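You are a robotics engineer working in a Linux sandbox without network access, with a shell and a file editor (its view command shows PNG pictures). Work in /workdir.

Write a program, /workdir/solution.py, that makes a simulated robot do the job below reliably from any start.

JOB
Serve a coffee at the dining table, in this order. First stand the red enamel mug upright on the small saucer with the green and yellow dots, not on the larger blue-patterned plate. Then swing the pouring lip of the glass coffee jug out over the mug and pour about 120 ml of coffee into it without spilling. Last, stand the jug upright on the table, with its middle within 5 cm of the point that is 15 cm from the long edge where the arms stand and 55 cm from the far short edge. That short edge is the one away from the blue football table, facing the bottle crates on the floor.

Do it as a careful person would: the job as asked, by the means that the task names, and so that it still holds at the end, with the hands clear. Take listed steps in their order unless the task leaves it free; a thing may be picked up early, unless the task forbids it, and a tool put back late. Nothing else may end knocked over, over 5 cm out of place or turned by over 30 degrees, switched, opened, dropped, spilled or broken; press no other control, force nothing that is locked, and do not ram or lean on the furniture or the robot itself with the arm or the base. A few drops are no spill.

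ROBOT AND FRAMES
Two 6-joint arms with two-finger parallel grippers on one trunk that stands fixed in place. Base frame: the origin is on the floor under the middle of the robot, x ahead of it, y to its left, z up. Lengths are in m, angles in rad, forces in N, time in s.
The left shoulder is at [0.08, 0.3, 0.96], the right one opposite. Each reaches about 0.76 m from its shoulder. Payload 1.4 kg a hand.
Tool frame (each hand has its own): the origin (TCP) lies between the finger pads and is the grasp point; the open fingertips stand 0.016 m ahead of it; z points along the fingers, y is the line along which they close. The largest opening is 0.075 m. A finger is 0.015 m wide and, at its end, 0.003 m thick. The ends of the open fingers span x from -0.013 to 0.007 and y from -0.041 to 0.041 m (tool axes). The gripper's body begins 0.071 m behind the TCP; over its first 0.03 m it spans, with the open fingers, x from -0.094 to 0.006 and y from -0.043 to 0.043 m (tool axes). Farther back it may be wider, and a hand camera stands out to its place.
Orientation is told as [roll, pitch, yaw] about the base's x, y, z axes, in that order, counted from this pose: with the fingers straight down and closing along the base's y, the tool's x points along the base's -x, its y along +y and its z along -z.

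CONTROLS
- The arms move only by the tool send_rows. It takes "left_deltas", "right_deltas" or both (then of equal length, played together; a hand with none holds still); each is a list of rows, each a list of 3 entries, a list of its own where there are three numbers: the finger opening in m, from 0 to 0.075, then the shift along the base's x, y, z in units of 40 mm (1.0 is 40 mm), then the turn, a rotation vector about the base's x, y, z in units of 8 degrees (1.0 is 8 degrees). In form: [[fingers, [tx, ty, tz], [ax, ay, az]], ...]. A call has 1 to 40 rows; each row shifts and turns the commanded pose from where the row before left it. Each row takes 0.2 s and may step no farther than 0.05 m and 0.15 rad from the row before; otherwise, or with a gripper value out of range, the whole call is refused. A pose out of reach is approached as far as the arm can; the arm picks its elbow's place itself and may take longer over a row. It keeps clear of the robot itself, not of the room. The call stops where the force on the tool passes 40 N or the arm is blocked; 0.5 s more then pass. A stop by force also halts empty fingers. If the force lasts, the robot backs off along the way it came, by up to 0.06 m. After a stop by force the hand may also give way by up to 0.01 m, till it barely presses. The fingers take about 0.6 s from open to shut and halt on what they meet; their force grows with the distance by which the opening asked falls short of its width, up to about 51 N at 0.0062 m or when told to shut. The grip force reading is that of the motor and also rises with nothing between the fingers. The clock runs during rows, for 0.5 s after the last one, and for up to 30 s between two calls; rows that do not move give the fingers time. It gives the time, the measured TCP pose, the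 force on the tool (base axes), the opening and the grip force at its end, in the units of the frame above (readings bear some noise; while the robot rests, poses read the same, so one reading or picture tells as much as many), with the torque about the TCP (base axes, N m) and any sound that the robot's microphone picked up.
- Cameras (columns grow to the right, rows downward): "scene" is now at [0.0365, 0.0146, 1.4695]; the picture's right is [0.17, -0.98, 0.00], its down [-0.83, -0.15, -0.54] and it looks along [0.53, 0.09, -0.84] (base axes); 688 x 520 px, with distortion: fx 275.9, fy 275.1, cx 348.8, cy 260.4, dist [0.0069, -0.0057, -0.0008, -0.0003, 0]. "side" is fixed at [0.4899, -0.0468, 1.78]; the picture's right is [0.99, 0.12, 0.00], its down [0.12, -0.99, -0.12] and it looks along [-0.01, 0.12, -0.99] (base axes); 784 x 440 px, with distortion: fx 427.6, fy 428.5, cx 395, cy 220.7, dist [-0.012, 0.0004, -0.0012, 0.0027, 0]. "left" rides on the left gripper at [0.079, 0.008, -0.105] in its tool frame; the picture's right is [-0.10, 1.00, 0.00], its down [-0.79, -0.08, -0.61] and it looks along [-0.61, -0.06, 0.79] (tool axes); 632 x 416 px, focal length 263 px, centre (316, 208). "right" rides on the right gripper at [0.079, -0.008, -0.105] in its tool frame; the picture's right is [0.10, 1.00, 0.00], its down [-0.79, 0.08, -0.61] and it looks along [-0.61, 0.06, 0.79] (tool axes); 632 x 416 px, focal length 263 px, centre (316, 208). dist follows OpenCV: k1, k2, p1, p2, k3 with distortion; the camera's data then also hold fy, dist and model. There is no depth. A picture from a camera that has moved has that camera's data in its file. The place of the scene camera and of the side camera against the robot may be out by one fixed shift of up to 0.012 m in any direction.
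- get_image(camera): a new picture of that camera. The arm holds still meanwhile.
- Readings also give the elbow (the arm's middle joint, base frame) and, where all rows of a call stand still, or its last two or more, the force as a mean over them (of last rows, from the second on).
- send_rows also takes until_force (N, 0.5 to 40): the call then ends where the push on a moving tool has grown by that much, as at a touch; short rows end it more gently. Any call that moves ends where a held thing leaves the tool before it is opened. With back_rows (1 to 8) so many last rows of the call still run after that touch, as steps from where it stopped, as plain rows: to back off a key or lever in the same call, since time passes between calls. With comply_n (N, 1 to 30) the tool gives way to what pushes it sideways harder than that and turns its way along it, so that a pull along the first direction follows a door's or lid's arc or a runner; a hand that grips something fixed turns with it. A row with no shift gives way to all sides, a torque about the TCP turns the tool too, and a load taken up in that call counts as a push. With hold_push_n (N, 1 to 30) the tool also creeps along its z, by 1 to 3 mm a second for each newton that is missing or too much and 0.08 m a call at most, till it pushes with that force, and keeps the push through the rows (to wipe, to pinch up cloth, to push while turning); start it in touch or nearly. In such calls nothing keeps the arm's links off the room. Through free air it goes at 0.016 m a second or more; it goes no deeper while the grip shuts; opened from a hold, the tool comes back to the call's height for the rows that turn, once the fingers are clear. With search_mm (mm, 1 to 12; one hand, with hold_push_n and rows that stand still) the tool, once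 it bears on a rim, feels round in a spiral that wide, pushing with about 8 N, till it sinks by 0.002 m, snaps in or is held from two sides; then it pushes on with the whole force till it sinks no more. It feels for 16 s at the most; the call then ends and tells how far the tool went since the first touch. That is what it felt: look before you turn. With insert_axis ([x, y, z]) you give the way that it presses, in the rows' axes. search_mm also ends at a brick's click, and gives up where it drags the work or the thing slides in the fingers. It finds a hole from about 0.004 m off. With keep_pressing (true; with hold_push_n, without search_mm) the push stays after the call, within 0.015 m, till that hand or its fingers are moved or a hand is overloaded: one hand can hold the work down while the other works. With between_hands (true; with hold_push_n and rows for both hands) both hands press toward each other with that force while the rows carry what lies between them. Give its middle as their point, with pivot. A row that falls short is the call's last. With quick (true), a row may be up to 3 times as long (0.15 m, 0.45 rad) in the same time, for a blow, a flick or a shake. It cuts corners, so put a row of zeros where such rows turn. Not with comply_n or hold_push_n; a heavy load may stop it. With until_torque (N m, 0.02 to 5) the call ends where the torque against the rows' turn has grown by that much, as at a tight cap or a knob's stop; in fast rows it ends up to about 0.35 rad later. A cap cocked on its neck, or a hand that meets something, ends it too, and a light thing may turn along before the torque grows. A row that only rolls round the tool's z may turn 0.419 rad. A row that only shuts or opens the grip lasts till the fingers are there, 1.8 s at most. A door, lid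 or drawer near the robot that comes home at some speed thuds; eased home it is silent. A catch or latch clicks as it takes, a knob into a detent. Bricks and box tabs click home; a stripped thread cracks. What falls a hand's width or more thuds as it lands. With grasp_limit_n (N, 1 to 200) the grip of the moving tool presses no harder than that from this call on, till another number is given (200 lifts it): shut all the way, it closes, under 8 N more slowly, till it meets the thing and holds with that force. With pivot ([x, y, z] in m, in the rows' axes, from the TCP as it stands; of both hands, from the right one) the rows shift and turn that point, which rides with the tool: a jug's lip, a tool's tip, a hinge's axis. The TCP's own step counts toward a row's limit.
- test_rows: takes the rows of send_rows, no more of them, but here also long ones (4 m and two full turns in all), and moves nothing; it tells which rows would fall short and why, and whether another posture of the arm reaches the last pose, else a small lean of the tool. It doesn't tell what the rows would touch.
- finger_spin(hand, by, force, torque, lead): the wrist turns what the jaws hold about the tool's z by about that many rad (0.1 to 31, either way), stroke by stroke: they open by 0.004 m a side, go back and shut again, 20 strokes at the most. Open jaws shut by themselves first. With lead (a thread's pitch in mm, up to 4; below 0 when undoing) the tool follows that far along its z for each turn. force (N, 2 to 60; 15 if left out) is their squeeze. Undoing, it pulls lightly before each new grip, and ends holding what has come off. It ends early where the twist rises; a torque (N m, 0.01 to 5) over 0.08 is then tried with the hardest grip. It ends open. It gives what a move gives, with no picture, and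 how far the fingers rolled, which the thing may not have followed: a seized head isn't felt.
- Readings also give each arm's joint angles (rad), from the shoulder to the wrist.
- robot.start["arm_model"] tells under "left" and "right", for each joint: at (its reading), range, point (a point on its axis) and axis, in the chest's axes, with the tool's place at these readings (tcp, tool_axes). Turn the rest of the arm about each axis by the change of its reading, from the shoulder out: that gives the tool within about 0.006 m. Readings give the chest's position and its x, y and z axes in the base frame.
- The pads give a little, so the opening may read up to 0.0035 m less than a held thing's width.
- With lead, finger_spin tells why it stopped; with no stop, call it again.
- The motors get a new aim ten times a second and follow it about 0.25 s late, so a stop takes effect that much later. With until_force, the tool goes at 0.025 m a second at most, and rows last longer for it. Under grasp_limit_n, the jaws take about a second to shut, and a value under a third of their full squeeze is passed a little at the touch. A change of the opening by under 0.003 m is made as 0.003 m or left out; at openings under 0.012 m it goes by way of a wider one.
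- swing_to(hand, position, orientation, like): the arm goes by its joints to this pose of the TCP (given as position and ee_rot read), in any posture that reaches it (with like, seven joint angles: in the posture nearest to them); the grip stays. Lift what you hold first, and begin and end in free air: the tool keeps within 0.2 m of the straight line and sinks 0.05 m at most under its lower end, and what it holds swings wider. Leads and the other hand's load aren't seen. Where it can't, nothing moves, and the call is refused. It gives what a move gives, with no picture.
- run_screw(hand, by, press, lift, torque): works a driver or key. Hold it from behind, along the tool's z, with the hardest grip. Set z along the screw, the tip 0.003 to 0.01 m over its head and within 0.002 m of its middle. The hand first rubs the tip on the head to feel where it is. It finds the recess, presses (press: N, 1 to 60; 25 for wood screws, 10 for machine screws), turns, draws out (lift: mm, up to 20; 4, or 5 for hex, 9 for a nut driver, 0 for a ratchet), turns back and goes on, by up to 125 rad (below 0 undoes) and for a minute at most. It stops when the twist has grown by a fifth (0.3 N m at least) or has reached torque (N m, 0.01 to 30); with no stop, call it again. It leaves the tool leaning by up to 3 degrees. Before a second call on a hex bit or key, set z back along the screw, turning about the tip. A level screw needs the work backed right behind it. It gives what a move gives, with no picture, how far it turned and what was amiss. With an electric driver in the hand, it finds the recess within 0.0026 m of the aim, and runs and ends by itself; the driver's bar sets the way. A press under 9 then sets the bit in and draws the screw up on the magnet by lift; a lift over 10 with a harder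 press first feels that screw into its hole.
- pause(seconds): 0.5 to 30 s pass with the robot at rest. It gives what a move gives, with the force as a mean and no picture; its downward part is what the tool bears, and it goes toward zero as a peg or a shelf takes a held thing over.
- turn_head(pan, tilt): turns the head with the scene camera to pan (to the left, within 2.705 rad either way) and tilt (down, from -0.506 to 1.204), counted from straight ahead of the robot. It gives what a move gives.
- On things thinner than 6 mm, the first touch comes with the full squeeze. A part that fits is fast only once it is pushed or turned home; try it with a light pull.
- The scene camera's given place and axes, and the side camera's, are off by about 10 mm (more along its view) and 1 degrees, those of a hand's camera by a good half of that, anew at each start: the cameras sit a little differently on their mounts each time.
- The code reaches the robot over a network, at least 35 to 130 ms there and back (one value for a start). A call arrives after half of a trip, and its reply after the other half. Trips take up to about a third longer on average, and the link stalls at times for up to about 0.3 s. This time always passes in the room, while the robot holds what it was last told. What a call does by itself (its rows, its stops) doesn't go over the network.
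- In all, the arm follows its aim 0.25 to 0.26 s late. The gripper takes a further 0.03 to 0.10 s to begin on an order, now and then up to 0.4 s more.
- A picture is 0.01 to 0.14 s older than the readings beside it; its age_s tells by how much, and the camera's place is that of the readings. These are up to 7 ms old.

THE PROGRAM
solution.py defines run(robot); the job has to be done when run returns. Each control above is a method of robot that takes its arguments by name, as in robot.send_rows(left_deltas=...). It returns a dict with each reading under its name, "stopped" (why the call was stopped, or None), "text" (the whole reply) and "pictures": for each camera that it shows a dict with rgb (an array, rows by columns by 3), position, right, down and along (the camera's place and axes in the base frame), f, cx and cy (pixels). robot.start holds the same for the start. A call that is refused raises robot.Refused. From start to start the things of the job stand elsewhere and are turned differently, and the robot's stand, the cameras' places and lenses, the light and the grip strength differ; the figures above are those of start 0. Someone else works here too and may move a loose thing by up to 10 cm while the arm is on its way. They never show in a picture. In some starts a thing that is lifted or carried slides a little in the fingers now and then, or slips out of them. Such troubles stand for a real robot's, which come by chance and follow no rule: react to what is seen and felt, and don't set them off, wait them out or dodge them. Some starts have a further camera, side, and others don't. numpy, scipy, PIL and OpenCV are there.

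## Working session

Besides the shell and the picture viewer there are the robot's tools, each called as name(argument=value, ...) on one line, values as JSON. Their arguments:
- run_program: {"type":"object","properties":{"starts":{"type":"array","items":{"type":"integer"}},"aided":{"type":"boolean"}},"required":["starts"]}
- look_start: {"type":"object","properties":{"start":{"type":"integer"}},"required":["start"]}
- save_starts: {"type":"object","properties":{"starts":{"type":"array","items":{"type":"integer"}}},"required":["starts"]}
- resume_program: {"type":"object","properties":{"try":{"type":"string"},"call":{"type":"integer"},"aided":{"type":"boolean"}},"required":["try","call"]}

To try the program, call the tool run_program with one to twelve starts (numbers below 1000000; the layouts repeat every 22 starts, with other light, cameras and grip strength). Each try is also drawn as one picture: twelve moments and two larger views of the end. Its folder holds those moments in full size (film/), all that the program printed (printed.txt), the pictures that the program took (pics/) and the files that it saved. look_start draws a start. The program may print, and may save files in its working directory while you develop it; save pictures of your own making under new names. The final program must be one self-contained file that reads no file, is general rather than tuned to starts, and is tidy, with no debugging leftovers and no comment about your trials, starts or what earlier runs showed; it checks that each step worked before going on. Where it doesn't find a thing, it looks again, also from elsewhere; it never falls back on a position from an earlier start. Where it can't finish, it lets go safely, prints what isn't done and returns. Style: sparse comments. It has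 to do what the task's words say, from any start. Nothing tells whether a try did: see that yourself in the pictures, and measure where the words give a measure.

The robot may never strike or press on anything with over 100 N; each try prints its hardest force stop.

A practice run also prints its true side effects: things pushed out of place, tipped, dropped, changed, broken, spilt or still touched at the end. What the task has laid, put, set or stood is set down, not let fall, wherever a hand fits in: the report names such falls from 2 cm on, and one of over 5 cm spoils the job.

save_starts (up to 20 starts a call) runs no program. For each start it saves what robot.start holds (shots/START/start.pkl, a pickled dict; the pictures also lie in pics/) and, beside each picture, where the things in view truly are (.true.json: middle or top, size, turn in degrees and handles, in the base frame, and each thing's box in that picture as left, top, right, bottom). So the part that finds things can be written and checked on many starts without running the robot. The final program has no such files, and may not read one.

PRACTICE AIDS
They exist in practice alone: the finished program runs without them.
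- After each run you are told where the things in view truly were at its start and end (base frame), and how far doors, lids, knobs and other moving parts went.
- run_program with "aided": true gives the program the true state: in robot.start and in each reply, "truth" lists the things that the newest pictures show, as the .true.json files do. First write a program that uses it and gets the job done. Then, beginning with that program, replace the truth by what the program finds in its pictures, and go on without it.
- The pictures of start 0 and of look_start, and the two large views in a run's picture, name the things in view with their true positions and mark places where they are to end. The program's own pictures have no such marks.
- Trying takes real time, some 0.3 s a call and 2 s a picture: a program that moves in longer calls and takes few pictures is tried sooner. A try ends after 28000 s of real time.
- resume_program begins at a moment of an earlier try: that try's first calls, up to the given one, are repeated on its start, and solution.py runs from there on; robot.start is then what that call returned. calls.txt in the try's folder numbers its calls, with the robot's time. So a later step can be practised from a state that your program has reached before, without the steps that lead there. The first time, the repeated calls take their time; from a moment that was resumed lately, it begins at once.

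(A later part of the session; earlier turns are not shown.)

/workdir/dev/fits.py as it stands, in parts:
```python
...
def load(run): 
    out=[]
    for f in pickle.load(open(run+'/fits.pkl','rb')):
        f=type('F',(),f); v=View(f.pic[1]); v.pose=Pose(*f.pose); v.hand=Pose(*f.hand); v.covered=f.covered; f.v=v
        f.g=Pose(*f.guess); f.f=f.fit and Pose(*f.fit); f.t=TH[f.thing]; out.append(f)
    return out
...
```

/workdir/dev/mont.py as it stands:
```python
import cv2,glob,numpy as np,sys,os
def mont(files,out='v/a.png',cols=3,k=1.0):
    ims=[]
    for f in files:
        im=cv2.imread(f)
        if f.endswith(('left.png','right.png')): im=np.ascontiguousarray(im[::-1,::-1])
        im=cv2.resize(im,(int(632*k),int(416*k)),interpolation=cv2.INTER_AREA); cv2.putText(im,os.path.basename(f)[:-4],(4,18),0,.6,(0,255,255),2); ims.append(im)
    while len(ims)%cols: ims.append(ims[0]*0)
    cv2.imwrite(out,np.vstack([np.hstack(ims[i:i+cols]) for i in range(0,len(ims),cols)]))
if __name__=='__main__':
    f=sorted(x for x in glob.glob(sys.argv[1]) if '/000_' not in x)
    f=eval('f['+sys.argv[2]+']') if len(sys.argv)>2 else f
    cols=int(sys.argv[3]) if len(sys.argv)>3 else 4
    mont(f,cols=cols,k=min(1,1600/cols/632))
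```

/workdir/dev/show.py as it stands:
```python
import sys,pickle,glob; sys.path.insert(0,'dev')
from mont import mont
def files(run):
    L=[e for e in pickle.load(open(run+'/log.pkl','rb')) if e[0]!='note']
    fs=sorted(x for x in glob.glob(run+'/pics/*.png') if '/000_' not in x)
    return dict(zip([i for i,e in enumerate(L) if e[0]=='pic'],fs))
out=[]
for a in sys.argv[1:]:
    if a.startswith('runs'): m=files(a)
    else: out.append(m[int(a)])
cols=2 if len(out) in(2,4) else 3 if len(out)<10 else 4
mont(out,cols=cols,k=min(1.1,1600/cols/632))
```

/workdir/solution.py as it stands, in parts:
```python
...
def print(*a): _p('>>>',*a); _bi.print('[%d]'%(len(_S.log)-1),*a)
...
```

View /workdir/runs/030_start12/film.png

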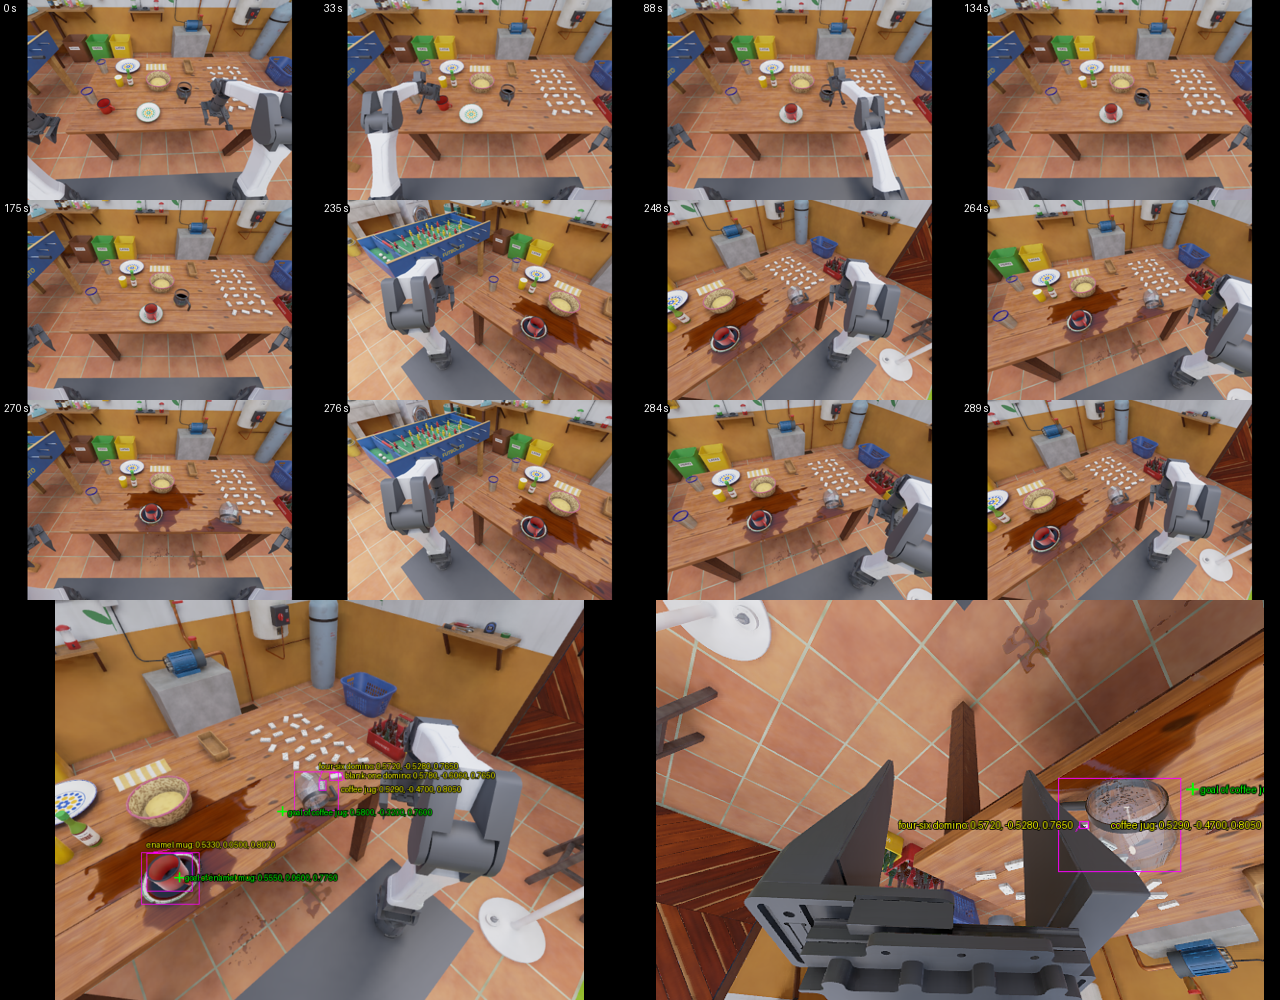

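```bash
cd /workdir && python dev/show.py runs/030_start12 23 25 28 29
```

```text
(no output)
```

View /workdir/v/a.png

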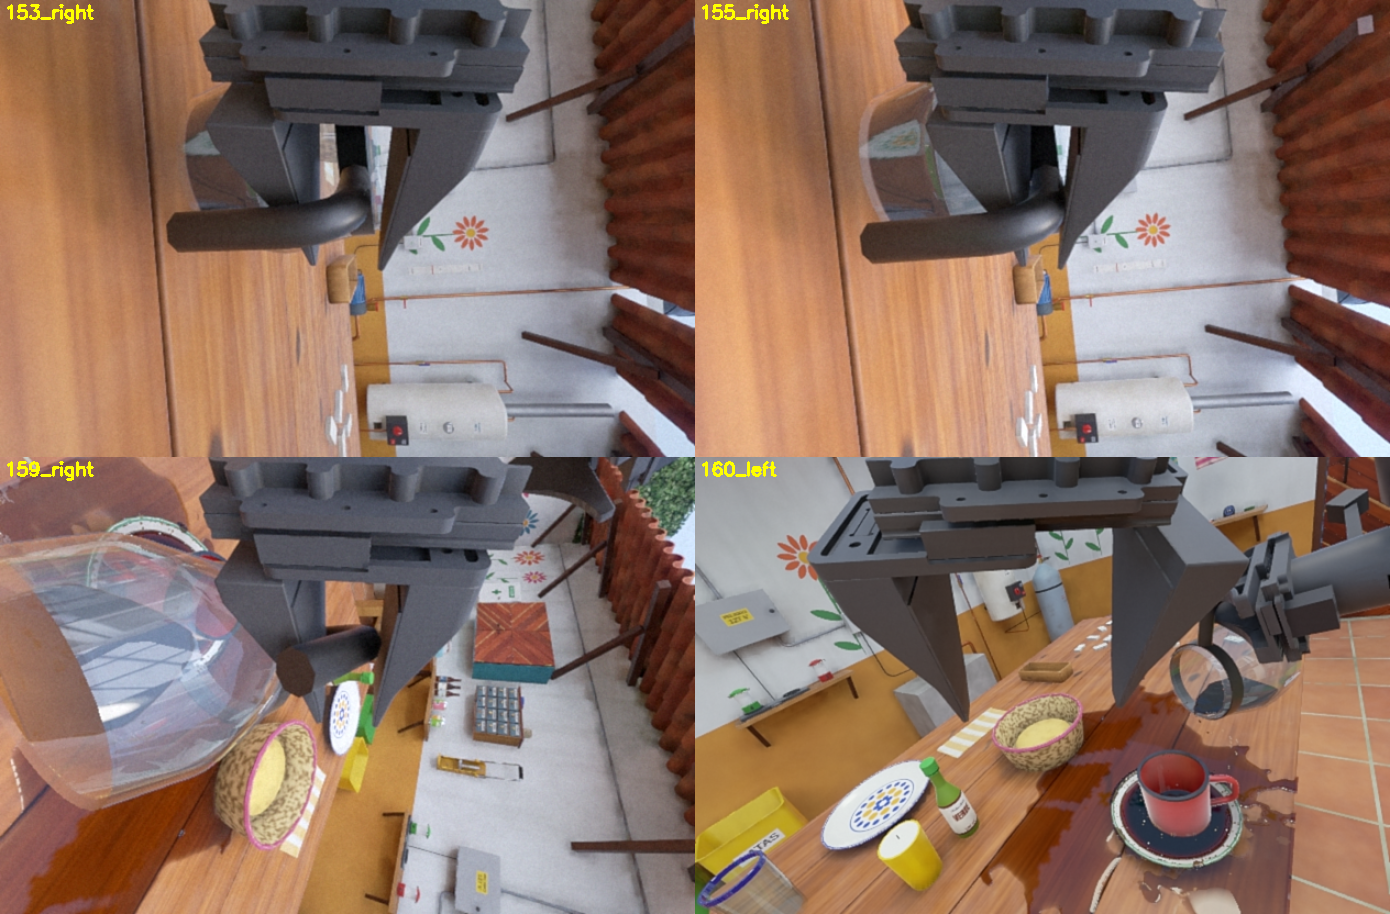

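```bash
cd /workdir && for r in 027 028 029; do echo == $r; cat runs/${r}_start12/printed.txt | head -40 | cut -c1-220; done; diff runs/029_start12/solution.py runs/026_start12/solution.py | head -60
```

```text
== 027
0 187.3 [0.6056, -0.1903, 0.8511] [-90.   2.  51.] 0.0163 53.5 None [([0.64, -0.165, 0.814], -65.0, 1)]
8 189.6 [0.6073, -0.1899, 0.8877] [-91.   1.  51.] 0.0161 53.6 None [([0.641, -0.165, 0.848], -66.0, 1)]
12 191.0 [0.5751, -0.1686, 0.9344] [-92.  -3.  59.] 0.0204 53.2 None [([0.572, -0.165, 0.86], -67.0, 68)]
16 192.4 [0.5391, -0.1319, 0.9731] [-91.  -0.  71.] 0.0202 52.9 None [([0.533, -0.13, 0.899], -56.0, 70)]
20 193.7 [0.5157, -0.086, 1.0105] [-87.  10.  81.] 0.0192 53.2 None [([0.499, -0.097, 0.938], -44.0, 84)]
23 195.0 [0.5061, -0.059, 1.0288] [-84.  17.  86.] 0.0192 52.5 None [([0.486, -0.079, 0.958], -40.0, 92)]
26 195.9 [0.5059, -0.0549, 1.0333] [-83.  18.  87.] 0.0192 52.7 None [([0.486, -0.076, 0.963], -39.0, 93)]
== 028
0 187.3 [0.6057, -0.1904, 0.8511] [-90.   2.  51.] 0.0163 52.7 None [([0.64, -0.165, 0.814], -65.0, 1)]
8 189.6 [0.6071, -0.1898, 0.8879] [-90.   1.  51.] 0.0161 52.8 None [([0.641, -0.165, 0.848], -66.0, 1)]
   [-0.02  0.    0.4 ] [ 0.05 -0.07  0.02]
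9 190.5 [0.607, -0.1901, 0.9027] [-91.   1.  51.] 0.0156 53.2 None [([0.64, -0.165, 0.864], -65.0, 2)]
   [-0.02  0.    0.4 ] [ 0.05 -0.07  0.02]
10 191.3 [0.598, -0.1834, 0.9126] [-91.   0.  54.] 0.031 8.1 None [([0.606, -0.17, 0.85], -67.0, 40)]
   [-0.28  0.18  0.18] [-0.03 -0.03  0.36]
11 192.2 [0.5852, -0.1767, 0.9179] [-91.  -0.  56.] 0.0226 52.8 None [([0.606, -0.156, 0.859], -66.0, 30)]
   [-0.29  0.19  0.18] [-0.04 -0.02  0.37]
12 193.0 [0.5747, -0.1688, 0.9259] [-91.   0.  59.] 0.0226 52.9 None [([0.594, -0.146, 0.867], -63.0, 30)]
   [-0.28  0.2   0.19] [-0.05 -0.    0.37]
== 029
0 189.7 [0.6078, -0.1886, 0.9038] [-91.   1.  51.] 0.0161 52.8 None [([0.643, -0.164, 0.865], -65.0, 0)]
1 190.5 [0.5979, -0.1837, 0.915] [-92.  -1.  54.] 0.0322 2.5 None [([0.608, -0.172, 0.851], -68.0, 42)]
None 0.019 None [([0.614, -0.171, 0.851], -70.0, 37)]
None 0.046 None [([0.619, -0.169, 0.852], -70.0, 33)]
None 0.049 None [([0.618, -0.169, 0.852], -70.0, 33)]
None 0.029 None [([0.618, -0.169, 0.852], -70.0, 33)]
None 0.022 None [([0.619, -0.169, 0.852], -70.0, 33)]
None 0.025 None [([0.619, -0.169, 0.852], -69.0, 33)]
2 192.0 [0.5966, -0.1846, 0.9139] [-91.  -1.  54.] 0.023 52.4 None [([0.618, -0.169, 0.852], -70.0, 33)]
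0a1
> """Serve a coffee: mug onto the saucer, 120 ml into the mug, jug to its place.
1a3,8
> The arms' readings are degrees off, so every grasp is steered by outlines of the things,
> fitted in the hand cameras. The amount is read from the coffee's level in the mug.
> """
> from collections import namedtuple
> 
> import cv2
3,6c10,1461
< R=[[0, [0.06607689568529918, 0.03657063706724792, 0.30221633300699935], [0.19059497069864523, -0.32401928394705354, -0.002080705940561423]], [0, [0.0581754077795954, 0.03217017415595852, 0.3038170165523907], [0.19067105873701604, -0.3239798883124104, -0.001650409120459504]], [0, [0.050258853845189244, 0.027761299792460753, 0.30508732719724263], [0.19072850059991298, -0.32395088772578945, -0.0012167319793798786]], [0, [0.042339179493902646, 0.02335067496778212, 0.3060281800999237], [0.19076718723789932, -0.3239323429944665, -0.0007807322222564912]], [0, [-0.0038782072786541777, 0.0012458827208045031, 0.09888985526989302], [0.013465600956948398, -0.01777318850196806, 0.005099330709165305]], [0, [-0.007833852359712123, 0.002442497561466056, 0.19791948975213247], [0.02695087111616676, -0.03558813989422798, 0.010201085597697317]], [0, [-0.011956736740309504, 0.003533363992506977, 0.2972146334570297], [0.04047055524717805, -0.05347814256583633, 0.015307673306669366]], [0, [-0.016362353843701882, 0.004446941561855183, 0.3968710357915184], [0.05402943234635464, -0.07145933962280004, 0.020421436036930963]], [0, [-0.01689306623104403, 0.00411517339670292, 0.39747745432062165], [0.05408821141326495, -0.07160269625516127, 0.020434048258268157]], [0, [-0.28385842325313604, 0.17765127603533992, 0.1814459745536956], [-0.028257172645016766, -0.03465045693342674, 0.3571147468225942]], [0, [-0.2907358616055372, 0.18998123655432908, 0.17881693710981583], [-0.03766921308875803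, -0.022704352624882445, 0.37320154618720375]], [0, [-0.2816143487183925, 0.19650661585535814, 0.18852603254160827], [-0.04973394938269044, -0.003915033177141889, 0.37193263511858554]], [0, [-0.26863135119236103, 0.20510704001226732, 0.19981952528354274], [-0.06930457664070387, 0.02235193477855284, 0.3678797046425592]], [0, [-0.25198664597030906, 0.21556235022293854, 0.2116643750256525], [-0.09649334192023531, 0.054118008902954, 0.3604452129381684]], [0, [-0.23220483562763627, 0.22751487935148695, 0.22295256306781586], [-0.13074327472588138, 0.0891266770501817, 0.34936103016645687]], [0, [-0.20360697729816524, 0.24460063772727067, 0.23271020831466815], [-0.18437926515781514, 0.13568055498807816, 0.3280679366293961]], [0, [-0.18083644065819138, 0.2582274808439547, 0.23558785747968547], [-0.22909951778419968, 0.167805503722647, 0.3081289413514801]], [0, [-0.16083964687291508, 0.2706897743333686, 0.2347218652859473], [-0.2707513743776706, 0.19345145578131273, 0.2889551921995034]], [0, [-0.14148633993519566, 0.2832113543120435, 0.23078505122194337], [-0.3138594032800365, 0.2164646255635986, 0.2688255507254403]], [0, [-0.11892150345060304, 0.30083546960013724, 0.21470256295026413], [-0.37310309778137907, 0.24112082989335698, 0.2381595810180231]], [0, [-0.1102030796660991, 0.3084377507409308, 0.20442784666959146], [-0.39982234267629607, 0.24882538860821177, 0.22589075692798785]], [0, [-0.07260199205812168, 0.24167030764586095, 0.13694199257970885], [-0.3351830088996733, 0.19552317335819988, 0.15133936449681742]], [0, [-0.048132525477423416, 0.16102980270960437, 0.09118919414826676], [-0.2244939460118007, 0.13014613492110824, 0.10158160437220158]], [0, [-0.0239909964333318, 0.08048857661938913, 0.0455435019192485], [-0.11255994102604645, 0.06500604629671912, 0.05100965451436495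]], [0, [0.0, 0.0, 0.0], [0.0, 0.0, 0.0]]]
< def show(i,r):
<     t=[t for t in r.get('truth') or [] if t['name']=='coffee jug']
<     print(i,r['time'],r['right_position'],np.degrees(r['right_ee_rot']).round(),r['right_width'],r['right_gripper_force'],r['stopped'],[(x['centre'],x['yaw'],x['tilt']) for x in t])
---
> from numpy import cos, pi, radians as rad, sin
> from scipy.ndimage import binary_opening, distance_transform_edt, map_coordinates
> from scipy.spatial.transform import Rotation
> 
> X, Y, Z = np.eye(3)
> SIDE = {"left": 1, "right": -1}
> OPEN = 0.075
> 
> 
> class Trouble(Exception):
>     """A step that cannot be finished."""
> 
> 
> # ---------------------------------------------------------------- geometry
> 
> def dot(a, b):
>     return np.einsum("...i,...i->...", a, b)
> 
> 
> def norm(v):
>     return np.sqrt(dot(v, v))
> 
> 
> def unit(v):
>     return np.asarray(v, float) / np.maximum(norm(v), 1e-12)[..., None]
> 
> 
> def along(axis, amount):
>     return np.asarray(amount, float)[..., None] * axis
> 
> 
> def turn(axis, angle=1.0):
>     vector = along(np.asarray(axis), angle)
>     return Rotation.from_rotvec(vector.reshape(-1, 3)).as_matrix().reshape(vector.shape + (3,))
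> 
> 
> def turn_vector(matrix):
>     return Rotation.from_matrix(np.array(matrix)).as_rotvec()
> 
> 
> def wrap(angle):
>     return (angle + pi) % (2 * pi) - pi
> 
> 
> def heading(v):
```

```bash
cd /workdir && sed -n 4,40p runs/029_start12/solution.py | cut -c1-250; cat runs/029_start12/calls.txt | tail -12; ls runs/029_start12/pics; cat dev/t_job.py; ls old dev
```

```text
def show(i,r):
    t=[t for t in r.get('truth') or [] if t['name']=='coffee jug']
    print(i,r['time'],r['right_position'],np.degrees(r['right_ee_rot']).round(),r['right_width'],r['right_gripper_force'],r['stopped'],[(x['centre'],x['yaw'],x['tilt']) for x in t])
def run(robot):
    show(0,robot.send_rows(right_deltas=R[:9]))
    show(1,robot.send_rows(right_deltas=R[9:10]))
    for i in range(6):
        r=robot.get_image(camera="right")
        print(r.get('time'),r['pictures']['right'].get('age_s'),r.get('right_width'),[(x['centre'],x['yaw'],x['tilt']) for x in r['truth'] if x['name']=='coffee jug'])
    show(2,robot.pause(seconds=0.5))
117 185.3 s get_image
118 187.3 s send_rows
119 187.3 s get_image
120 189.7 s send_rows
121 190.5 s send_rows
122 190.6 s get_image
123 190.6 s get_image
124 190.7 s get_image
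125 190.8 s get_image
126 190.8 s get_image
127 190.9 s get_image
128 192.0 s pause
146_right.json
146_right.png
149_right.json
149_right.png
150_right.json
150_right.png
151_right.json
151_right.png
152_right.json
152_right.png
153_right.json
153_right.png
154_right.json
154_right.png
exec(open('dev/t_plan.py').read().split("if __name__")[0]); exec(open('src/f_job.py').read())
LAY=json.load(open('dev/layouts.json'))
def D(x): return int(round(np.degrees(x)))
def PS(p): return '(%.2f %.2f %d)'%(*p.p[:2],D(p.yaw))
for r in sorted(glob.glob('runs/006_*'))+['runs/005_start0']:
    if len(sys.argv)>1 and r.split('start')[1] not in sys.argv[1:]: continue
    rig,room,things,v=setup(r); job=Job(Fake(rig.state)); job.rig=rig; job.room=room; job.table=room.table; job.things=job.mug,job.saucer,job.jug=things; job.strokes=0
    print('==',r[14:],'mug',PS(job.mug.pose),'sau',PS(job.saucer.pose),'jug',PS(job.jug.pose))
    def shift(thing,s,onto=False):
        print('  shift',thing.name,s.arm.hand,'cost %.1f'%s.cost,'dip',D(np.arcsin(-s.grip.up[2])),'head',D(heading((thing.pose@s.grip).up)),'->',PS(s.route[-1]),s.whole,'%.1fs'%(time.time()-t0)); thing.pose=s.route[-1]
    job.shift=shift
    class Done(Exception): pass
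    def take(arm,thing,grip,*a): return thing.pose,grip
    def carry(arm,thing,held,route,land):
        print('  carry',arm.hand,'from',PS(route[0]),'%.2f'%(route[0].p[2]-.76),'to',PS(route[-1]),'slack %.2f'%min(slack(arm.hand,p@held) for p in route),'%.1fs'%(time.time()-t0)); arm.load=NO_LOAD if land else Load(8.2,held.inverse(MIDDLE))
    def pour(plan,held):
        rim=job.mug.pose(MUG_TOP*Z); w,c=watch_pour(room,plan.arm,job.jug,rim,plan.grip,plan.azimuth); cam=w(rig.other(plan.arm).mount.p)-rim
        print('  pour',plan.arm.hand,'cost %.1f'%plan.cost,'az',D(plan.azimuth),'dip',D(np.arcsin(-plan.grip.up[2])),'watch %.1f'%c,'at',D(heading(cam)),'el',D(np.arcsin(cam[2]/norm(cam))),'d %.2f'%norm(cam)); job.served=True
    job.take=take; job.carry=carry; job.pour=pour; job.in_hand=lambda a,h:h; job.travel=lambda *a:0; job.let_go=lambda a:0
    for a in rig.arms: a.move=lambda *x,**k:0
    try:
      for w in (job.place_mug,job.serve,job.place_jug):
        for _ in range(7):
            t0=time.time()
            if w(): break
    except Trouble as e: print('  TROUBLE',e)
dev:
base.py
data.py
e1.py
e10.py
e11.py
e12.py
e2.py
e3.py
e4.py
e5.py
e6.py
e7.py
e8.py
e9.py
feas.py
feas2.py
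feas3.py
feas4.py
feas5.py
feas6.py
feas7.py
fing.py
fits.py
hook.py
kinx.py
layouts.json
lib.py
logt.py
mont.py
mounts.pkl
mounts1.txt
mounts2.pkl
pourlib.py
replay.py
shape.py
show.py
spy.py
sub.py
t_fill.py
t_job.py
t_mask.py
t_mount.py
t_plan.py
t_scene.py
t_tab.py
zoom.py

old:
sol024.py
src1
```

```bash
cd /workdir && ls runs | awk -F_ '{print $1}' | uniq | tr '\n' ' '; for f in dev/e1.py dev/e2.py dev/e3.py dev/e4.py dev/e5.py dev/e6.py dev/e7.py dev/e8.py; do echo "=== $f"; head -c 900 $f; done
```

```text
003 004 005 006 007 008 009 010 011 012 013 014 015 016 017 018 019 020 021 022 023 024 025 026 027 028 029 030 === dev/e1.py
def run(robot):
    b=Bot(robot)
    print(type(robot.start['truth']), str(robot.start['truth'])[:600])
    J=np.array([0.558,-0.121,0.81])
    try:
        b.move('right',[0.36,-0.3,0.95],toolR(0,0.3))
        for yaw,el,dist in [(0,55,0.27),(0,40,0.27),(0,20,0.27),(0,8,0.27),(25,8,0.28),(55,12,0.30),(80,22,0.32),(55,45,0.27)]:
            y,e=np.radians([yaw,el])
            d=np.array([np.cos(y)*np.cos(e),np.sin(y)*np.cos(e),-np.sin(e)])
            R=toolR(y,np.pi/2-e-np.radians(18))
            p=J-dist*d-R@[0.079,-0.008,-0.105]
            print(yaw,el,p,ik('right',p,R),margin('right',p,R))
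            if margin('right',p,R)<0: continue
            r=b.move('right',p,R,hold=2)
            print(r['text'])
            b.pic('right')
    finally:
        b.save()
=== dev/e2.py
def look(b,h,P,yaw,el,dist,off=18):
    y,e=np.radians([yaw,el])
    d=np.array([np.cos(y)*np.cos(e),np.sin(y)*np.cos(e),-np.sin(e)])
    R=toolR(y,np.pi/2-e-np.radians(off))
    p=np.array(P)-dist*d-R@[0.079,0.008 if h=='left' else -0.008,-0.105]
    print('look',p,margin(h,p,R))
    return b.move(h,p,R,hold=1)
def show(b,c,*names):
    b.pic(c); r=b.log[-1][1]
    for n in names: print('   T',r.get('time'),truth(r,n))
def run(robot):
    b=Bot(robot)
    M=np.array([0.534,0.272,0.838]); S=np.array([0.551,0.085,0.771]); J=np.array([0.558,-0.121,0.76])
    try:
        look(b,'left',M-[0,0,.03],-3,45,0.25); show(b,'left','enamel mug')
        R=toolR(np.radians(-3),np.radians(35)); off=np.array([0,-0.036,-0.012])
        b.move('left',M+off-0.06*R[:,2],R,grip=0.04); show(b,'left','enamel mug')
        b.move('left',M+off,R,v=0.015,hold=1); show(b,'left','enamel mug')
        b.move('left=== dev/e3.py
def lookpose(h,P,el,dist,off=18,dyaw=0):
    y=np.arctan2(P[1]-(0.3 if h=='left' else -0.3),P[0]-0.06)+dyaw; e=np.radians(el)
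    d=np.array([np.cos(y)*np.cos(e),np.sin(y)*np.cos(e),-np.sin(e)])
    R=toolR(y,np.pi/2-e-np.radians(off))
    return np.array(P)-dist*d-R@[0.079,0.008 if h=='left' else -0.008,-0.105],R
def look(b,h,P,el,dist,**k):
    while margin(h,*lookpose(h,P,el,dist,**k))<0.15: el-=2
    b.move(h,*lookpose(h,P,el,dist,**k),hold=1); b.pic(h)
def run(robot):
    b=Bot(robot)
    try:
        for h,s in (('left',1),('right',-1)):
            p,R=b.cmd[h]; b.move(h,p+[-0.02,0,0.07],R)
            b.move(h,[0.21,s*0.47,0.97],toolR(s*0.85,0.1))
        for pan,tilt in ((0,0.85),(-0.7,0.7),(0.7,0.7)):
            b.note(robot.turn_head(pan=pan,tilt=tilt)); b.pic('scene')
        T={}
        for _,r in b.log+[(0,robot.start)]:
            for t in r.get('truth',[]): T[t['name']=== dev/e4.py
def main(robot):
    rig=Rig(robot); L,Rt=rig.left,rig.right
    M,S,J=[robot.true(n) for n in ('enamel mug','painted saucer','coffee jug')]
    g=Pose(M.p+[0,-0.038,0.064],pointing(0,rad(55))); L.opening=0.04
    L.move(g@Pose(-0.06*Z)); L.move(g,speed=0.06); L.settle(g); rep(L,g,'at mug'); L.look()
    L.grip(0); L.look(); robot.show('enamel mug'); rep(L,g,'shut')
    t=g.turned(turn(rad(-20)*Z),M.p)+(S.p-M.p)
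    L.move(g+0.05*Z,t+0.045*Z,speed=0.1); rep(L,t+0.045*Z); L.look(); robot.show('enamel mug')
    L.settle(t+0.025*Z); rep(L,t+0.025*Z); L.look(); robot.show('enamel mug')
    print(L.move(t+0.0*Z,speed=0.02,until_force=8,rest=0)); rep(L,t+0.008*Z); L.look(); robot.show('enamel mug')
    L.grip(0.04); L.move(L.pose@Pose(-0.07*Z),speed=0.08); L.opening=OPEN
    v=gaze('left',S.p+0.08*Z,-55,52,0.24); L.move(v); rep(L,v); L.look(); robot.show('enamel mug')
    print('calls',len(rob=== dev/e5.py
def main(robot):
    rig=Rig(robot); L,Rt=rig.left,rig.right; Rt.opening=0
    p,r=[(0.557584247056494), (-0.15688240879056314), (0.8524000000000002)],[(1.404741565057539), (1.3883283436290832), (1.0485938980979512)]
    S=dict(c=Pose(p,turn(r)),up=False); g=Rt.pose
    def cmd(T,W=8):
        q=ikq(T); com=T(g.inverse(g.p+[0,0.066,-0.05])); return fkq('right',q+W*jac(q,com)[:,2]/KQ)
    def say(tag,s):
        P=Rt.pose; print(tag,'|',s and s[:50],P.p,np.round(norm(P.p-S['c'].p),3),round(norm(rig.state['right_contact_force']),1))
        if s: S['up']=False; S['c']=P
    T=g+np.array([0.17,-0.02,0.015])
    s=Rt.move(cmd(g+0.02*Z),cmd(T),start=S['c'],speed=0.06,rest=0); S['c']=cmd(T); S['up']=True; say('out',s)
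    def play(tag,steps,**o):
        if not S['up']:
            s=Rt.move(cmd(T),start=S['c'],speed=0.06,rest=0); S['c']=cmd(T); S['up']=True; say('   lift',s)
            if s:=== dev/e6.py
def main(robot):
    rig=Rig(robot); Rt=rig.right; Rt.opening=0
    for dip,x in ((30,0.72),(22,0.74),(15,0.76)):
        g=Pose([x,-0.29,0.84],pointing(0,rad(dip)))
        Rt.move(g+0.06*Z,g,speed=0.1); Rt.settle(g); print('---',dip,slack('right',g+(-0.04*Z)))
        for i in range(12):
            s=Rt.move(Rt.aim+(-0.006*Z),speed=0.03,rest=1); P=Rt.pose
            print(s,P.p,np.round(np.degrees(np.arcsin(-P.up[2])),1),'cam z',np.round((P@Rt.mount).p[2]-0.76,4),np.round((P.p-Rt.command.p)[2],3),rig.state['right_contact_force'])
            if (P.p-Rt.command.p)[2]>0.018: break
        rig.left.look() if dip<30 else (rig.left.move(gaze('left',Rt.pose.p-0.1*X,-80,15,0.35)),rig.left.look())
        Rt.move(g+0.03*Z)
=== dev/e7.py
MOUNTS= {'left': ([0.08039728247292247, 0.008641843061414987, -0.10411386933631459], [-0.49945033081225326, -0.5445497313366503, 1.6043305053331167]), 'right': ([0.07175870722763715, 0.0013215226389656429, -0.08980888679357349], [-0.5408483823334969, -0.48747229072738574, 1.4115511835790515])}
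def pourpose(P,az,th,h=0.045,back=0.02):
    R=turn(az*Z)@turn(th*Y); lip=P+h*Z-back*level(az)
    return Pose(lip-R@[0.046,0,0.105],R)
def dev(a): return float(round(norm(a.pose.p-a.command.p),3)),float(round(norm(a.rig.state[a.hand+'_contact_force']),1))
def gripA(dip,psi): return Pose([-0.0805,0,0.0945],turn(dip*X)@pointing(-pi/2,0,-pi/2)@turn(-psi*Y))@Pose(-0.002*Z)
def see(a,J,wide=True):
    v=a.look(); sp=[.04]*3+[.1]*3
    f=best_of([refine([v],jug_outline,g,sp) for g in ([J]+(sweep(v,jug_outline,J,40,np.arange(-.02,.021,.01),5) if wide else []))])
    rel=f.pose.inverse@v.hand; print('   s=== dev/e8.py
MOUNTS= {'left': ([0.08039728247292247, 0.008641843061414987, -0.10411386933631459], [-0.49945033081225326, -0.5445497313366503, 1.6043305053331167]), 'right': ([0.07175870722763715, 0.0013215226389656429, -0.08980888679357349], [-0.5408483823334969, -0.48747229072738574, 1.4115511835790515])}
def pourpose(P,az,th,h=0.045,back=0.02):
    R=turn(az*Z)@turn(th*Y); lip=P+h*Z-back*level(az)
    return Pose(lip-R@[0.046,0,0.105],R)
def dev(a): return float(round(norm(a.pose.p-a.command.p),3)),float(round(norm(a.rig.state[a.hand+'_contact_force']),1))
def gripA(dip,psi): return Pose([-0.0805,0,0.0945],turn(dip*X)@pointing(-pi/2,0,-pi/2)@turn(-psi*Y))@Pose(-0.002*Z)
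def see(a,J,wide=True):
    v=a.look(); sp=[.04]*3+[.1]*3
    f=best_of([refine([v],jug_outline,g,sp) for g in ([J]+(sweep(v,jug_outline,J,40,np.arange(-.02,.021,.01),5) if wide else []))])
    rel=f.pose.inverse@v.hand; print('   s
```

```bash
cd /workdir && for f in dev/feas*.py; do echo "=== $f"; grep -n "grip\|def " $f | head -12 | cut -c1-200; done; sed -n 1,30p dev/e2.py | tail -18 | cut -c1-220
```

```text
=== dev/feas.py
4:def vol(th):
9:def grip(phi,g):
21:                p,R=grip(np.radians(phi),np.radians(g))
=== dev/feas2.py
5:def chain(q):
12:def judge(T,com,W=9.5):
18:def gripC(dip,psi): return Pose([-0.102,0,0.052],pointing(-pi/2+psi,dip))@Pose(0.008*Z)
19:def gripA(dip,psi=0): return Pose([-0.068,0,0.0945],pointing(-pi/2,dip,pi/2))
20:def gripB(dip,psi=0): return Pose([-0.09,0,0.08],pointing(0,dip))
21:def pourpose(S,az,th,h=0.045,back=0.02):
24:def goal(l):
27:  for name,G in [(f'C {d} {p}',gripC(rad(d),rad(p))) for d in (30,40,50,60) for p in (-20,0,20,40)]+[(f'A {d}',gripA(rad(d))) for d in (15,30,45)]+[(f'B {d}',gripB(rad(d))) for d in (0,20,40)]:
=== dev/feas3.py
2:def gripA(dip,psi):
4:def ev(G):
20:  for name,G in [(f'A {d} {p}',gripA(rad(d),rad(p))) for d in (20,30,40) for p in (-40,-25,-10,10,25)]+[(f'C {d} {p}',gripC(rad(d),rad(p))) for d in (25,35) for p in (-30,-15,0)]:
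=== dev/feas4.py
6:def vjudge(p,R,com,W=9.0):
21:def gripC(dip,psi): return Pose([-0.102,0,0.045],pointing(-pi/2+psi,dip))
22:def gripA(dip,psi,s=1): return Pose([-0.072,0,0.0945],turn(dip*X)@pointing(-pi/2,0,s*pi/2)@turn(s*psi*Y))
26:def table(G):
32:    for name,G in [(f'A{s:+d} {d} {p}',gripA(rad(d),rad(p),s)) for s in (1,-1) for d in range(0,181,15) for p in (-30,-15,0,15,30,45)]+[(f'C {d} {p}',gripC(rad(d),rad(p))) for d in (15,25,35,45,55)
=== dev/feas5.py
5:def stand(G,P,W,back=0.06):
10:def win(ok):
12:for name,G in [(f'A+ {d} {p}',gripA(rad(d),rad(p))) for d in (0,8,15) for p in (-20,-10,0)]+[(f'A- {d} {p}',gripA(rad(d),rad(p),-1)) for d in (0,10) for p in (30,)]+[(f'C {d} {p}',gripC(rad(d),rad(
=== dev/feas6.py
3:def gripF(dip,b): return upright(0*Z,-b)@Pose([-0.048,0,0.09],pointing(-pi/2,dip))
6:for name,G in [(f'A- {d} {p}',gripA(rad(d),rad(p),-1)) for d in (5,12,20) for p in (20,30,40)]+[(f'F {d} {b}',gripF(rad(d),rad(b))) for d in (35,45) for b in (30,-35)]:
11:G=gripA(rad(12),rad(30),-1)
=== dev/feas7.py
1:exec(open('dev/feas4.py').read().split("def gripC")[0])
2:def gripX(dip,psi,x=-0.081,deep=0.005): return Pose([x,0,0.0945],turn(dip*X)@pointing(-pi/2,0,-pi/2)@turn(-psi*Y))@Pose(deep*Z)
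3:def hh(th): return np.interp(th,[25,40,48,55,65,75],[0.09,0.07,0.061,0.054,0.045,0.04])
7:def pourtab(G,S):
10:def stand(G,P,W=8.3):
15:def win(ok):
25:            G=gripX(rad(dip),rad(psi)); s,d=pourtab(G,S*m); ok=s>0.08
    M=np.array([0.534,0.272,0.838]); S=np.array([0.551,0.085,0.771]); J=np.array([0.558,-0.121,0.76])
    try:
        look(b,'left',M-[0,0,.03],-3,45,0.25); show(b,'left','enamel mug')
        R=toolR(np.radians(-3),np.radians(35)); off=np.array([0,-0.036,-0.012])
        b.move('left',M+off-0.06*R[:,2],R,grip=0.04); show(b,'left','enamel mug')
        b.move('left',M+off,R,v=0.015,hold=1); show(b,'left','enamel mug')
        b.move('left',M+off,R,grip=0,hold=3); show(b,'left','enamel mug')
        b.move('left',M+off+[0,0,0.045],R,v=0.015,hold=1); show(b,'left','enamel mug')
        Q=Rz(np.radians(-20)); 
        b.move('left',S+[0,0,0.078+0.034]+Q@off,Q@R,v=0.02,hold=1); show(b,'left','enamel mug')
        b.move('left',S+[0,0,0.078-0.01]+Q@off,Q@R,v=0.005,until_force=6); show(b,'left','enamel mug')
        p,R=b.cmd['left']
        b.move('left',p,R,grip=0.04,hold=3); show(b,'left','enamel mug')
        b.move('left',p-0.07*R[:,2],R,v=0.015); show(b,'left','enamel mug')
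        b.open['left']=0.075
        look(b,'left',S+[0,0,0.08],-60,50,0.23); show(b,'left','enamel mug')
        Rj=Rz(np.radians(89)); g=np.array([-0.106,0,0.062]); Rg=toolR(np.radians(-85),np.radians(65))
        p=J+Rj@g; R=Rj@Rg
```

```bash
cd /workdir && cp solution.py old/sol030.py && python - <<'E'
import pickle,numpy as np
L=pickle.load(open('runs/030_start12/log.pkl','rb'))
R=L[26][1]['args']['right_deltas']
print(len(R)); print(np.round(np.cumsum([r[1] for r in R],0)[:14]*40,1))
src='''import numpy as np
R=%r
def T(r): return [(x['centre'],x['yaw'],x['tilt']) for x in r.get('truth') or [] if x['name']=='coffee jug']
def show(i,r): print(i,r['time'],r['right_position'],r['right_width'],r['right_gripper_force'],r['stopped'],T(r))
def run(robot):
    show(0,robot.send_rows(right_deltas=R[:8]))
    for k in range(9):
        r=robot.send_rows(right_deltas=[[0,[0,0,0.16],[0,0,0]]]); show(k,r)
        if r['right_gripper_force']<45 or r['right_width']>0.018 or r['right_position'][2]>0.905:
            for i in range(8 if r['right_gripper_force']<45 else 2):
                p=robot.get_image(camera="right"); print('   ',p['pictures']['right'].get('age_s'),T(p))
        if r['right_width']>0.018: break
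    show(2,robot.pause(seconds=0.5))
'''%(R[:9],)
open('solution.py','w').write(src)
E
```

```text
25
[[  3.5   1.4  13.4]
 [  6.7   2.6  26.8]
 [  9.4   3.7  40.2]
 [ 11.7   4.5  53.7]
 [ 11.3   4.7  57.6]
 [ 10.5   4.9  65.3]
 [  9.2   5.4  76.8]
 [  7.5   5.9  92.2]
 [  5.8   6.4 107.6]
 [ -2.3  12.9 117.3]
 [-12.2  21.5 125.7]
 [-21.7  30.4 134.5]
 [-30.6  39.7 143.6]
 [-38.8  49.6 153.1]]
```

resume_program(try="runs/030_start12", call=129, aided=true)

```text
start 12: the program ran to its end; ended at 204 s after 21 calls; force stops 0; side effects: coffee maker jug is still touched; picture: runs/031_start12/film.png
truly, at the start (base frame, m): enamel mug middle [0.588, 0.334, 0.799], turned -110.0 degrees; painted saucer middle [0.555, 0.06, 0.772], turned -23.0 degrees; coffee jug middle [0.689, -0.202, 0.812], turned -91.0 degrees; dining table top [0.85, -0.15, 0.76], turned 0.0 degrees; four-six domino middle [0.573, -0.525, 0.765], turned 146.0 degrees; six-six domino middle [0.652, -0.514, 0.765], turned -169.0 degrees; blue-rimmed glass middle [0.675, 0.47, 0.818], turned 10.0 degrees; blank-one domino middle [0.578, -0.606, 0.765], turned -111.0 degrees; one-three domino middle [0.66, -0.598, 0.765], turned 95.0 degrees; one-two domino middle [0.586, -0.686, 0.765], turned 72.0 degrees
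truly, at the end (base frame, m): enamel mug middle [0.533, 0.05, 0.807], turned -153.0 degrees; painted saucer middle [0.555, 0.06, 0.772], turned -23.0 degrees; coffee jug middle [0.64, -0.166, 0.896], turned -64.0 degrees; dining table top [0.85, -0.15, 0.76], turned 0.0 degrees; palm basket middle [0.85, -0.016, 0.796], turned 0.0 degrees; tostada middle [0.85, -0.016, 0.783], turned -180.0 degrees; tostada middle [0.85, -0.016, 0.771], turned -144.0 degrees; six-six domino middle [0.652, -0.514, 0.765], turned -169.0 degrees; four-six domino middle [0.573, -0.525, 0.765], turned 146.0 degrees; blank-two domino middle [0.735, -0.518, 0.765], turned 143.0 degrees; three-three domino middle [0.814, -0.517, 0.765], turned 149.0 degrees; one-three domino middle [0.66, -0.598, 0.765], turned 95.0 degrees; blank-one domino middle [0.578, -0.606, 0.765], turned -111.0 degrees; three-four domino middle [0.736, -0.6, 0.765], turned 100.0 degrees
0 195.5 [0.6177, -0.2048, 0.8833] 0.0151 53.6 None [([0.642, -0.165, 0.848], -64.0, 1)]
0 196.3 [0.6168, -0.2048, 0.8862] 0.0151 53.2 None [([0.641, -0.166, 0.851], -64.0, 1)]
1 197.1 [0.6171, -0.2046, 0.8929] 0.0151 52.9 None [([0.641, -0.166, 0.857], -64.0, 1)]
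2 197.8 [0.6175, -0.2042, 0.8989] 0.0151 53.3 None [([0.641, -0.166, 0.864], -64.0, 1)]
3 198.6 [0.6175, -0.2046, 0.9038] 0.0151 52.5 None [([0.641, -0.166, 0.868], -64.0, 2)]
4 199.4 [0.6174, -0.2043, 0.9096] 0.0151 52.7 None [([0.641, -0.166, 0.874], -64.0, 2)]
    0.026 [([0.641, -0.166, 0.874], -64.0, 2)]
    0.049 [([0.641, -0.166, 0.874], -64.0, 2)]
5 200.3 [0.6176, -0.2045, 0.9154] 0.0151 53.1 None [([0.641, -0.166, 0.879], -64.0, 2)]
    0.034 [([0.641, -0.166, 0.879], -64.0, 2)]
    0.037 [([0.641, -0.166, 0.879], -64.0, 2)]
6 201.2 [0.6171, -0.2041, 0.9231] 0.0151 53.6 None [([0.641, -0.166, 0.888], -64.0, 2)]
    0.032 [([0.641, -0.166, 0.888], -64.0, 2)]
    0.035 [([0.641, -0.166, 0.888], -64.0, 2)]
7 202.1 [0.6171, -0.2044, 0.927] 0.0151 53.0 None [([0.641, -0.166, 0.891], -64.0, 2)]
    0.04 [([0.641, -0.166, 0.891], -64.0, 2)]
    0.043 [([0.641, -0.166, 0.891], -64.0, 2)]
8 203.0 [0.6173, -0.2049, 0.9319] 0.0151 53.2 None [([0.64, -0.166, 0.895], -64.0, 2)]
    0.025 [([0.64, -0.166, 0.895], -64.0, 2)]
    0.028 [([0.64, -0.166, 0.895], -64.0, 2)]
2 204.2 [0.6173, -0.2047, 0.9317] 0.0151 52.9 None [([0.64, -0.166, 0.896], -64.0, 2)]
```

```bash
cd /workdir && python - <<'E'
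import pickle,numpy as np
L=pickle.load(open('runs/030_start12/log.pkl','rb'))
R=L[26][1]['args']['right_deltas']
src='''import numpy as np
R=%r
def T(r): return [(x['centre'],x['yaw'],x['tilt']) for x in r.get('truth') or [] if x['name']=='coffee jug']
def show(i,r): print(i,r['time'],r['right_position'],r['right_width'],r['right_gripper_force'],r['stopped'],T(r))
def run(robot):
    show(0,robot.send_rows(right_deltas=R[:9]+[[0,[0,0,0.5],[0,0,0]]]))
    for k in range(9,24):
      for half in range(2):
        r=robot.send_rows(right_deltas=[[0,[v/2 for v in R[k][1]],[v/2 for v in R[k][2]]]]); show(k,r)
        if r['right_gripper_force']<45 or r['right_width']>0.017:
            for i in range(12):
                p=robot.get_image(camera="right"); print('   ',p['pictures']['right'].get('age_s'),T(p))
            show(2,robot.pause(seconds=0.5))
            return
'''%(R,)
open('solution.py','w').write(src)
E
```

```text
(no output)
```

resume_program(try="runs/030_start12", call=129, aided=true)

```text
start 12: the program ran to its end; ended at 219 s after 31 calls; force stops 0; side effects: coffee maker jug is still touched; picture: runs/032_start12/film.png
truly, at the start (base frame, m): enamel mug middle [0.588, 0.334, 0.799], turned -110.0 degrees; painted saucer middle [0.555, 0.06, 0.772], turned -23.0 degrees; coffee jug middle [0.689, -0.202, 0.812], turned -91.0 degrees; dining table top [0.85, -0.15, 0.76], turned 0.0 degrees; four-six domino middle [0.573, -0.525, 0.765], turned 146.0 degrees; six-six domino middle [0.652, -0.514, 0.765], turned -169.0 degrees; blue-rimmed glass middle [0.675, 0.47, 0.818], turned 10.0 degrees; blank-one domino middle [0.578, -0.606, 0.765], turned -111.0 degrees; one-three domino middle [0.66, -0.598, 0.765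], turned 95.0 degrees; one-two domino middle [0.586, -0.686, 0.765], turned 72.0 degrees
truly, at the end (base frame, m): enamel mug middle [0.533, 0.05, 0.807], turned -153.0 degrees; painted saucer middle [0.555, 0.06, 0.772], turned -23.0 degrees; coffee jug middle [0.515, -0.03, 0.972], turned -25.0 degrees; dining table top [0.85, -0.15, 0.76], turned 0.0 degrees; palm basket middle [0.85, -0.016, 0.796], turned 0.0 degrees; tostada middle [0.85, -0.016, 0.783], turned -180.0 degrees; tostada middle [0.85, -0.016, 0.771], turned -144.0 degrees
64.0, 2)]
10 198.2 [0.603, -0.1951, 0.9284] 0.0144 53.3 None [([0.624, -0.157, 0.894], -62.0, 2)]
10 199.0 [0.5977, -0.1909, 0.9319] 0.0144 52.9 None [([0.618, -0.152, 0.897], -60.0, 2)]
11 199.9 [0.5935, -0.1862, 0.9372] 0.0144 53.3 None [([0.612, -0.146, 0.903], -59.0, 2)]
11 200.7 [0.5887, -0.1805, 0.9417] 0.0144 53.4 None [([0.606, -0.141, 0.907], -57.0, 2)]
12 201.4 [0.5839, -0.1767, 0.9462] 0.0144 52.7 None [([0.599, -0.136, 0.912], -55.0, 2)]
12 202.2 [0.5796, -0.1721, 0.9495] 0.0144 53.4 None [([0.594, -0.13, 0.915], -54.0, 2)]
13 203.0 [0.5759, -0.1666, 0.956] 0.0144 52.6 None [([0.589, -0.125, 0.922], -52.0, 2)]
13 203.8 [0.5718, -0.1622, 0.9599] 0.0144 53.4 None [([0.583, -0.12, 0.925], -50.0, 3)]
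14 204.5 [0.5685, -0.1567, 0.9647] 0.0144 53.0 None [([0.578, -0.114, 0.93], -48.0, 3)]
14 205.3 [0.5649, -0.1514, 0.9674] 0.0144 52.9 None [([0.573, -0.109, 0.932], -47.0, 4)]
15 206.1 [0.5619, -0.1455, 0.9743] 0.0144 53.2 None [([0.568, -0.102, 0.938], -45.0, 4)]
15 207.0 [0.5593, -0.1401, 0.9787] 0.0144 53.2 None [([0.564, -0.097, 0.943], -43.0, 5)]
16 207.7 [0.5567, -0.1345, 0.9819] 0.0144 52.8 None [([0.559, -0.091, 0.945], -41.0, 6)]
16 208.5 [0.5534, -0.1288, 0.9865] 0.0144 53.2 None [([0.555, -0.086, 0.948], -40.0, 7)]
17 209.3 [0.551, -0.1224, 0.9901] 0.0144 53.1 None [([0.551, -0.081, 0.951], -38.0, 9)]
17 210.1 [0.5482, -0.1166, 0.9936] 0.0144 53.3 None [([0.547, -0.075, 0.954], -37.0, 10)]
18 210.8 [0.5457, -0.1114, 0.9973] 0.0144 53.1 None [([0.542, -0.071, 0.957], -36.0, 11)]
18 211.6 [0.5429, -0.105, 0.9977] 0.0144 53.0 None [([0.538, -0.066, 0.956], -34.0, 13)]
19 212.4 [0.5403, -0.0996, 0.9996] 0.0144 52.4 None [([0.533, -0.062, 0.957], -33.0, 15)]
19 213.2 [0.5385, -0.0933, 1.0037] 0.0144 52.9 None [([0.53, -0.056, 0.96], -31.0, 17)]
20 214.0 [0.5369, -0.0871, 1.0061] 0.0144 53.0 None [([0.527, -0.051, 0.961], -30.0, 19)]
20 214.8 [0.5348, -0.0797, 1.0097] 0.0144 52.9 None [([0.523, -0.045, 0.964], -29.0, 20)]
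21 215.6 [0.5334, -0.0746, 1.0122] 0.0144 53.4 None [([0.521, -0.041, 0.966], -28.0, 22)]
21 216.3 [0.5321, -0.0693, 1.0152] 0.0144 52.8 None [([0.519, -0.037, 0.968], -27.0, 23)]
22 217.1 [0.5309, -0.0661, 1.0166] 0.0144 53.4 None [([0.517, -0.035, 0.969], -26.0, 24)]
22 217.9 [0.5307, -0.0631, 1.0186] 0.0144 52.9 None [([0.516, -0.032, 0.971], -26.0, 25)]
23 218.7 [0.53, -0.0605, 1.0195] 0.0144 53.0 None [([0.515, -0.03, 0.971], -25.0, 25)]
23 219.4 [0.5302, -0.06, 1.0206] 0.0144 53.2 None [([0.515, -0.03, 0.972], -25.0, 25)]
```

```bash
cd /workdir && python - <<'E'
import pickle,numpy as np
L=pickle.load(open('runs/030_start12/log.pkl','rb'))
R=L[26][1]['args']['right_deltas']
src='''import numpy as np
R=%r
def T(r): return [(x['centre'],x['yaw'],x['tilt']) for x in r.get('truth') or [] if x['name']=='coffee jug']
def show(i,r): print(i,r['time'],r['right_position'],r['right_width'],r['right_gripper_force'],r['stopped'],T(r))
def run(robot):
    show(0,robot.send_rows(right_deltas=R[:9]+[[0,[0,0,0.5],[0,0,0]]]))
    for k in range(9,24):
        r=robot.send_rows(right_deltas=R[k:k+1]); show(k,r)
        if r['right_gripper_force']<45 or r['right_width']>0.017:
            for i in range(9):
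                p=robot.get_image(camera="right"); print('   ',p['pictures']['right'].get('age_s'),T(p))
            show(2,robot.pause(seconds=0.5))
            return
'''%(R,)
open('solution.py','w').write(src)
E
```

```text
(no output)
```

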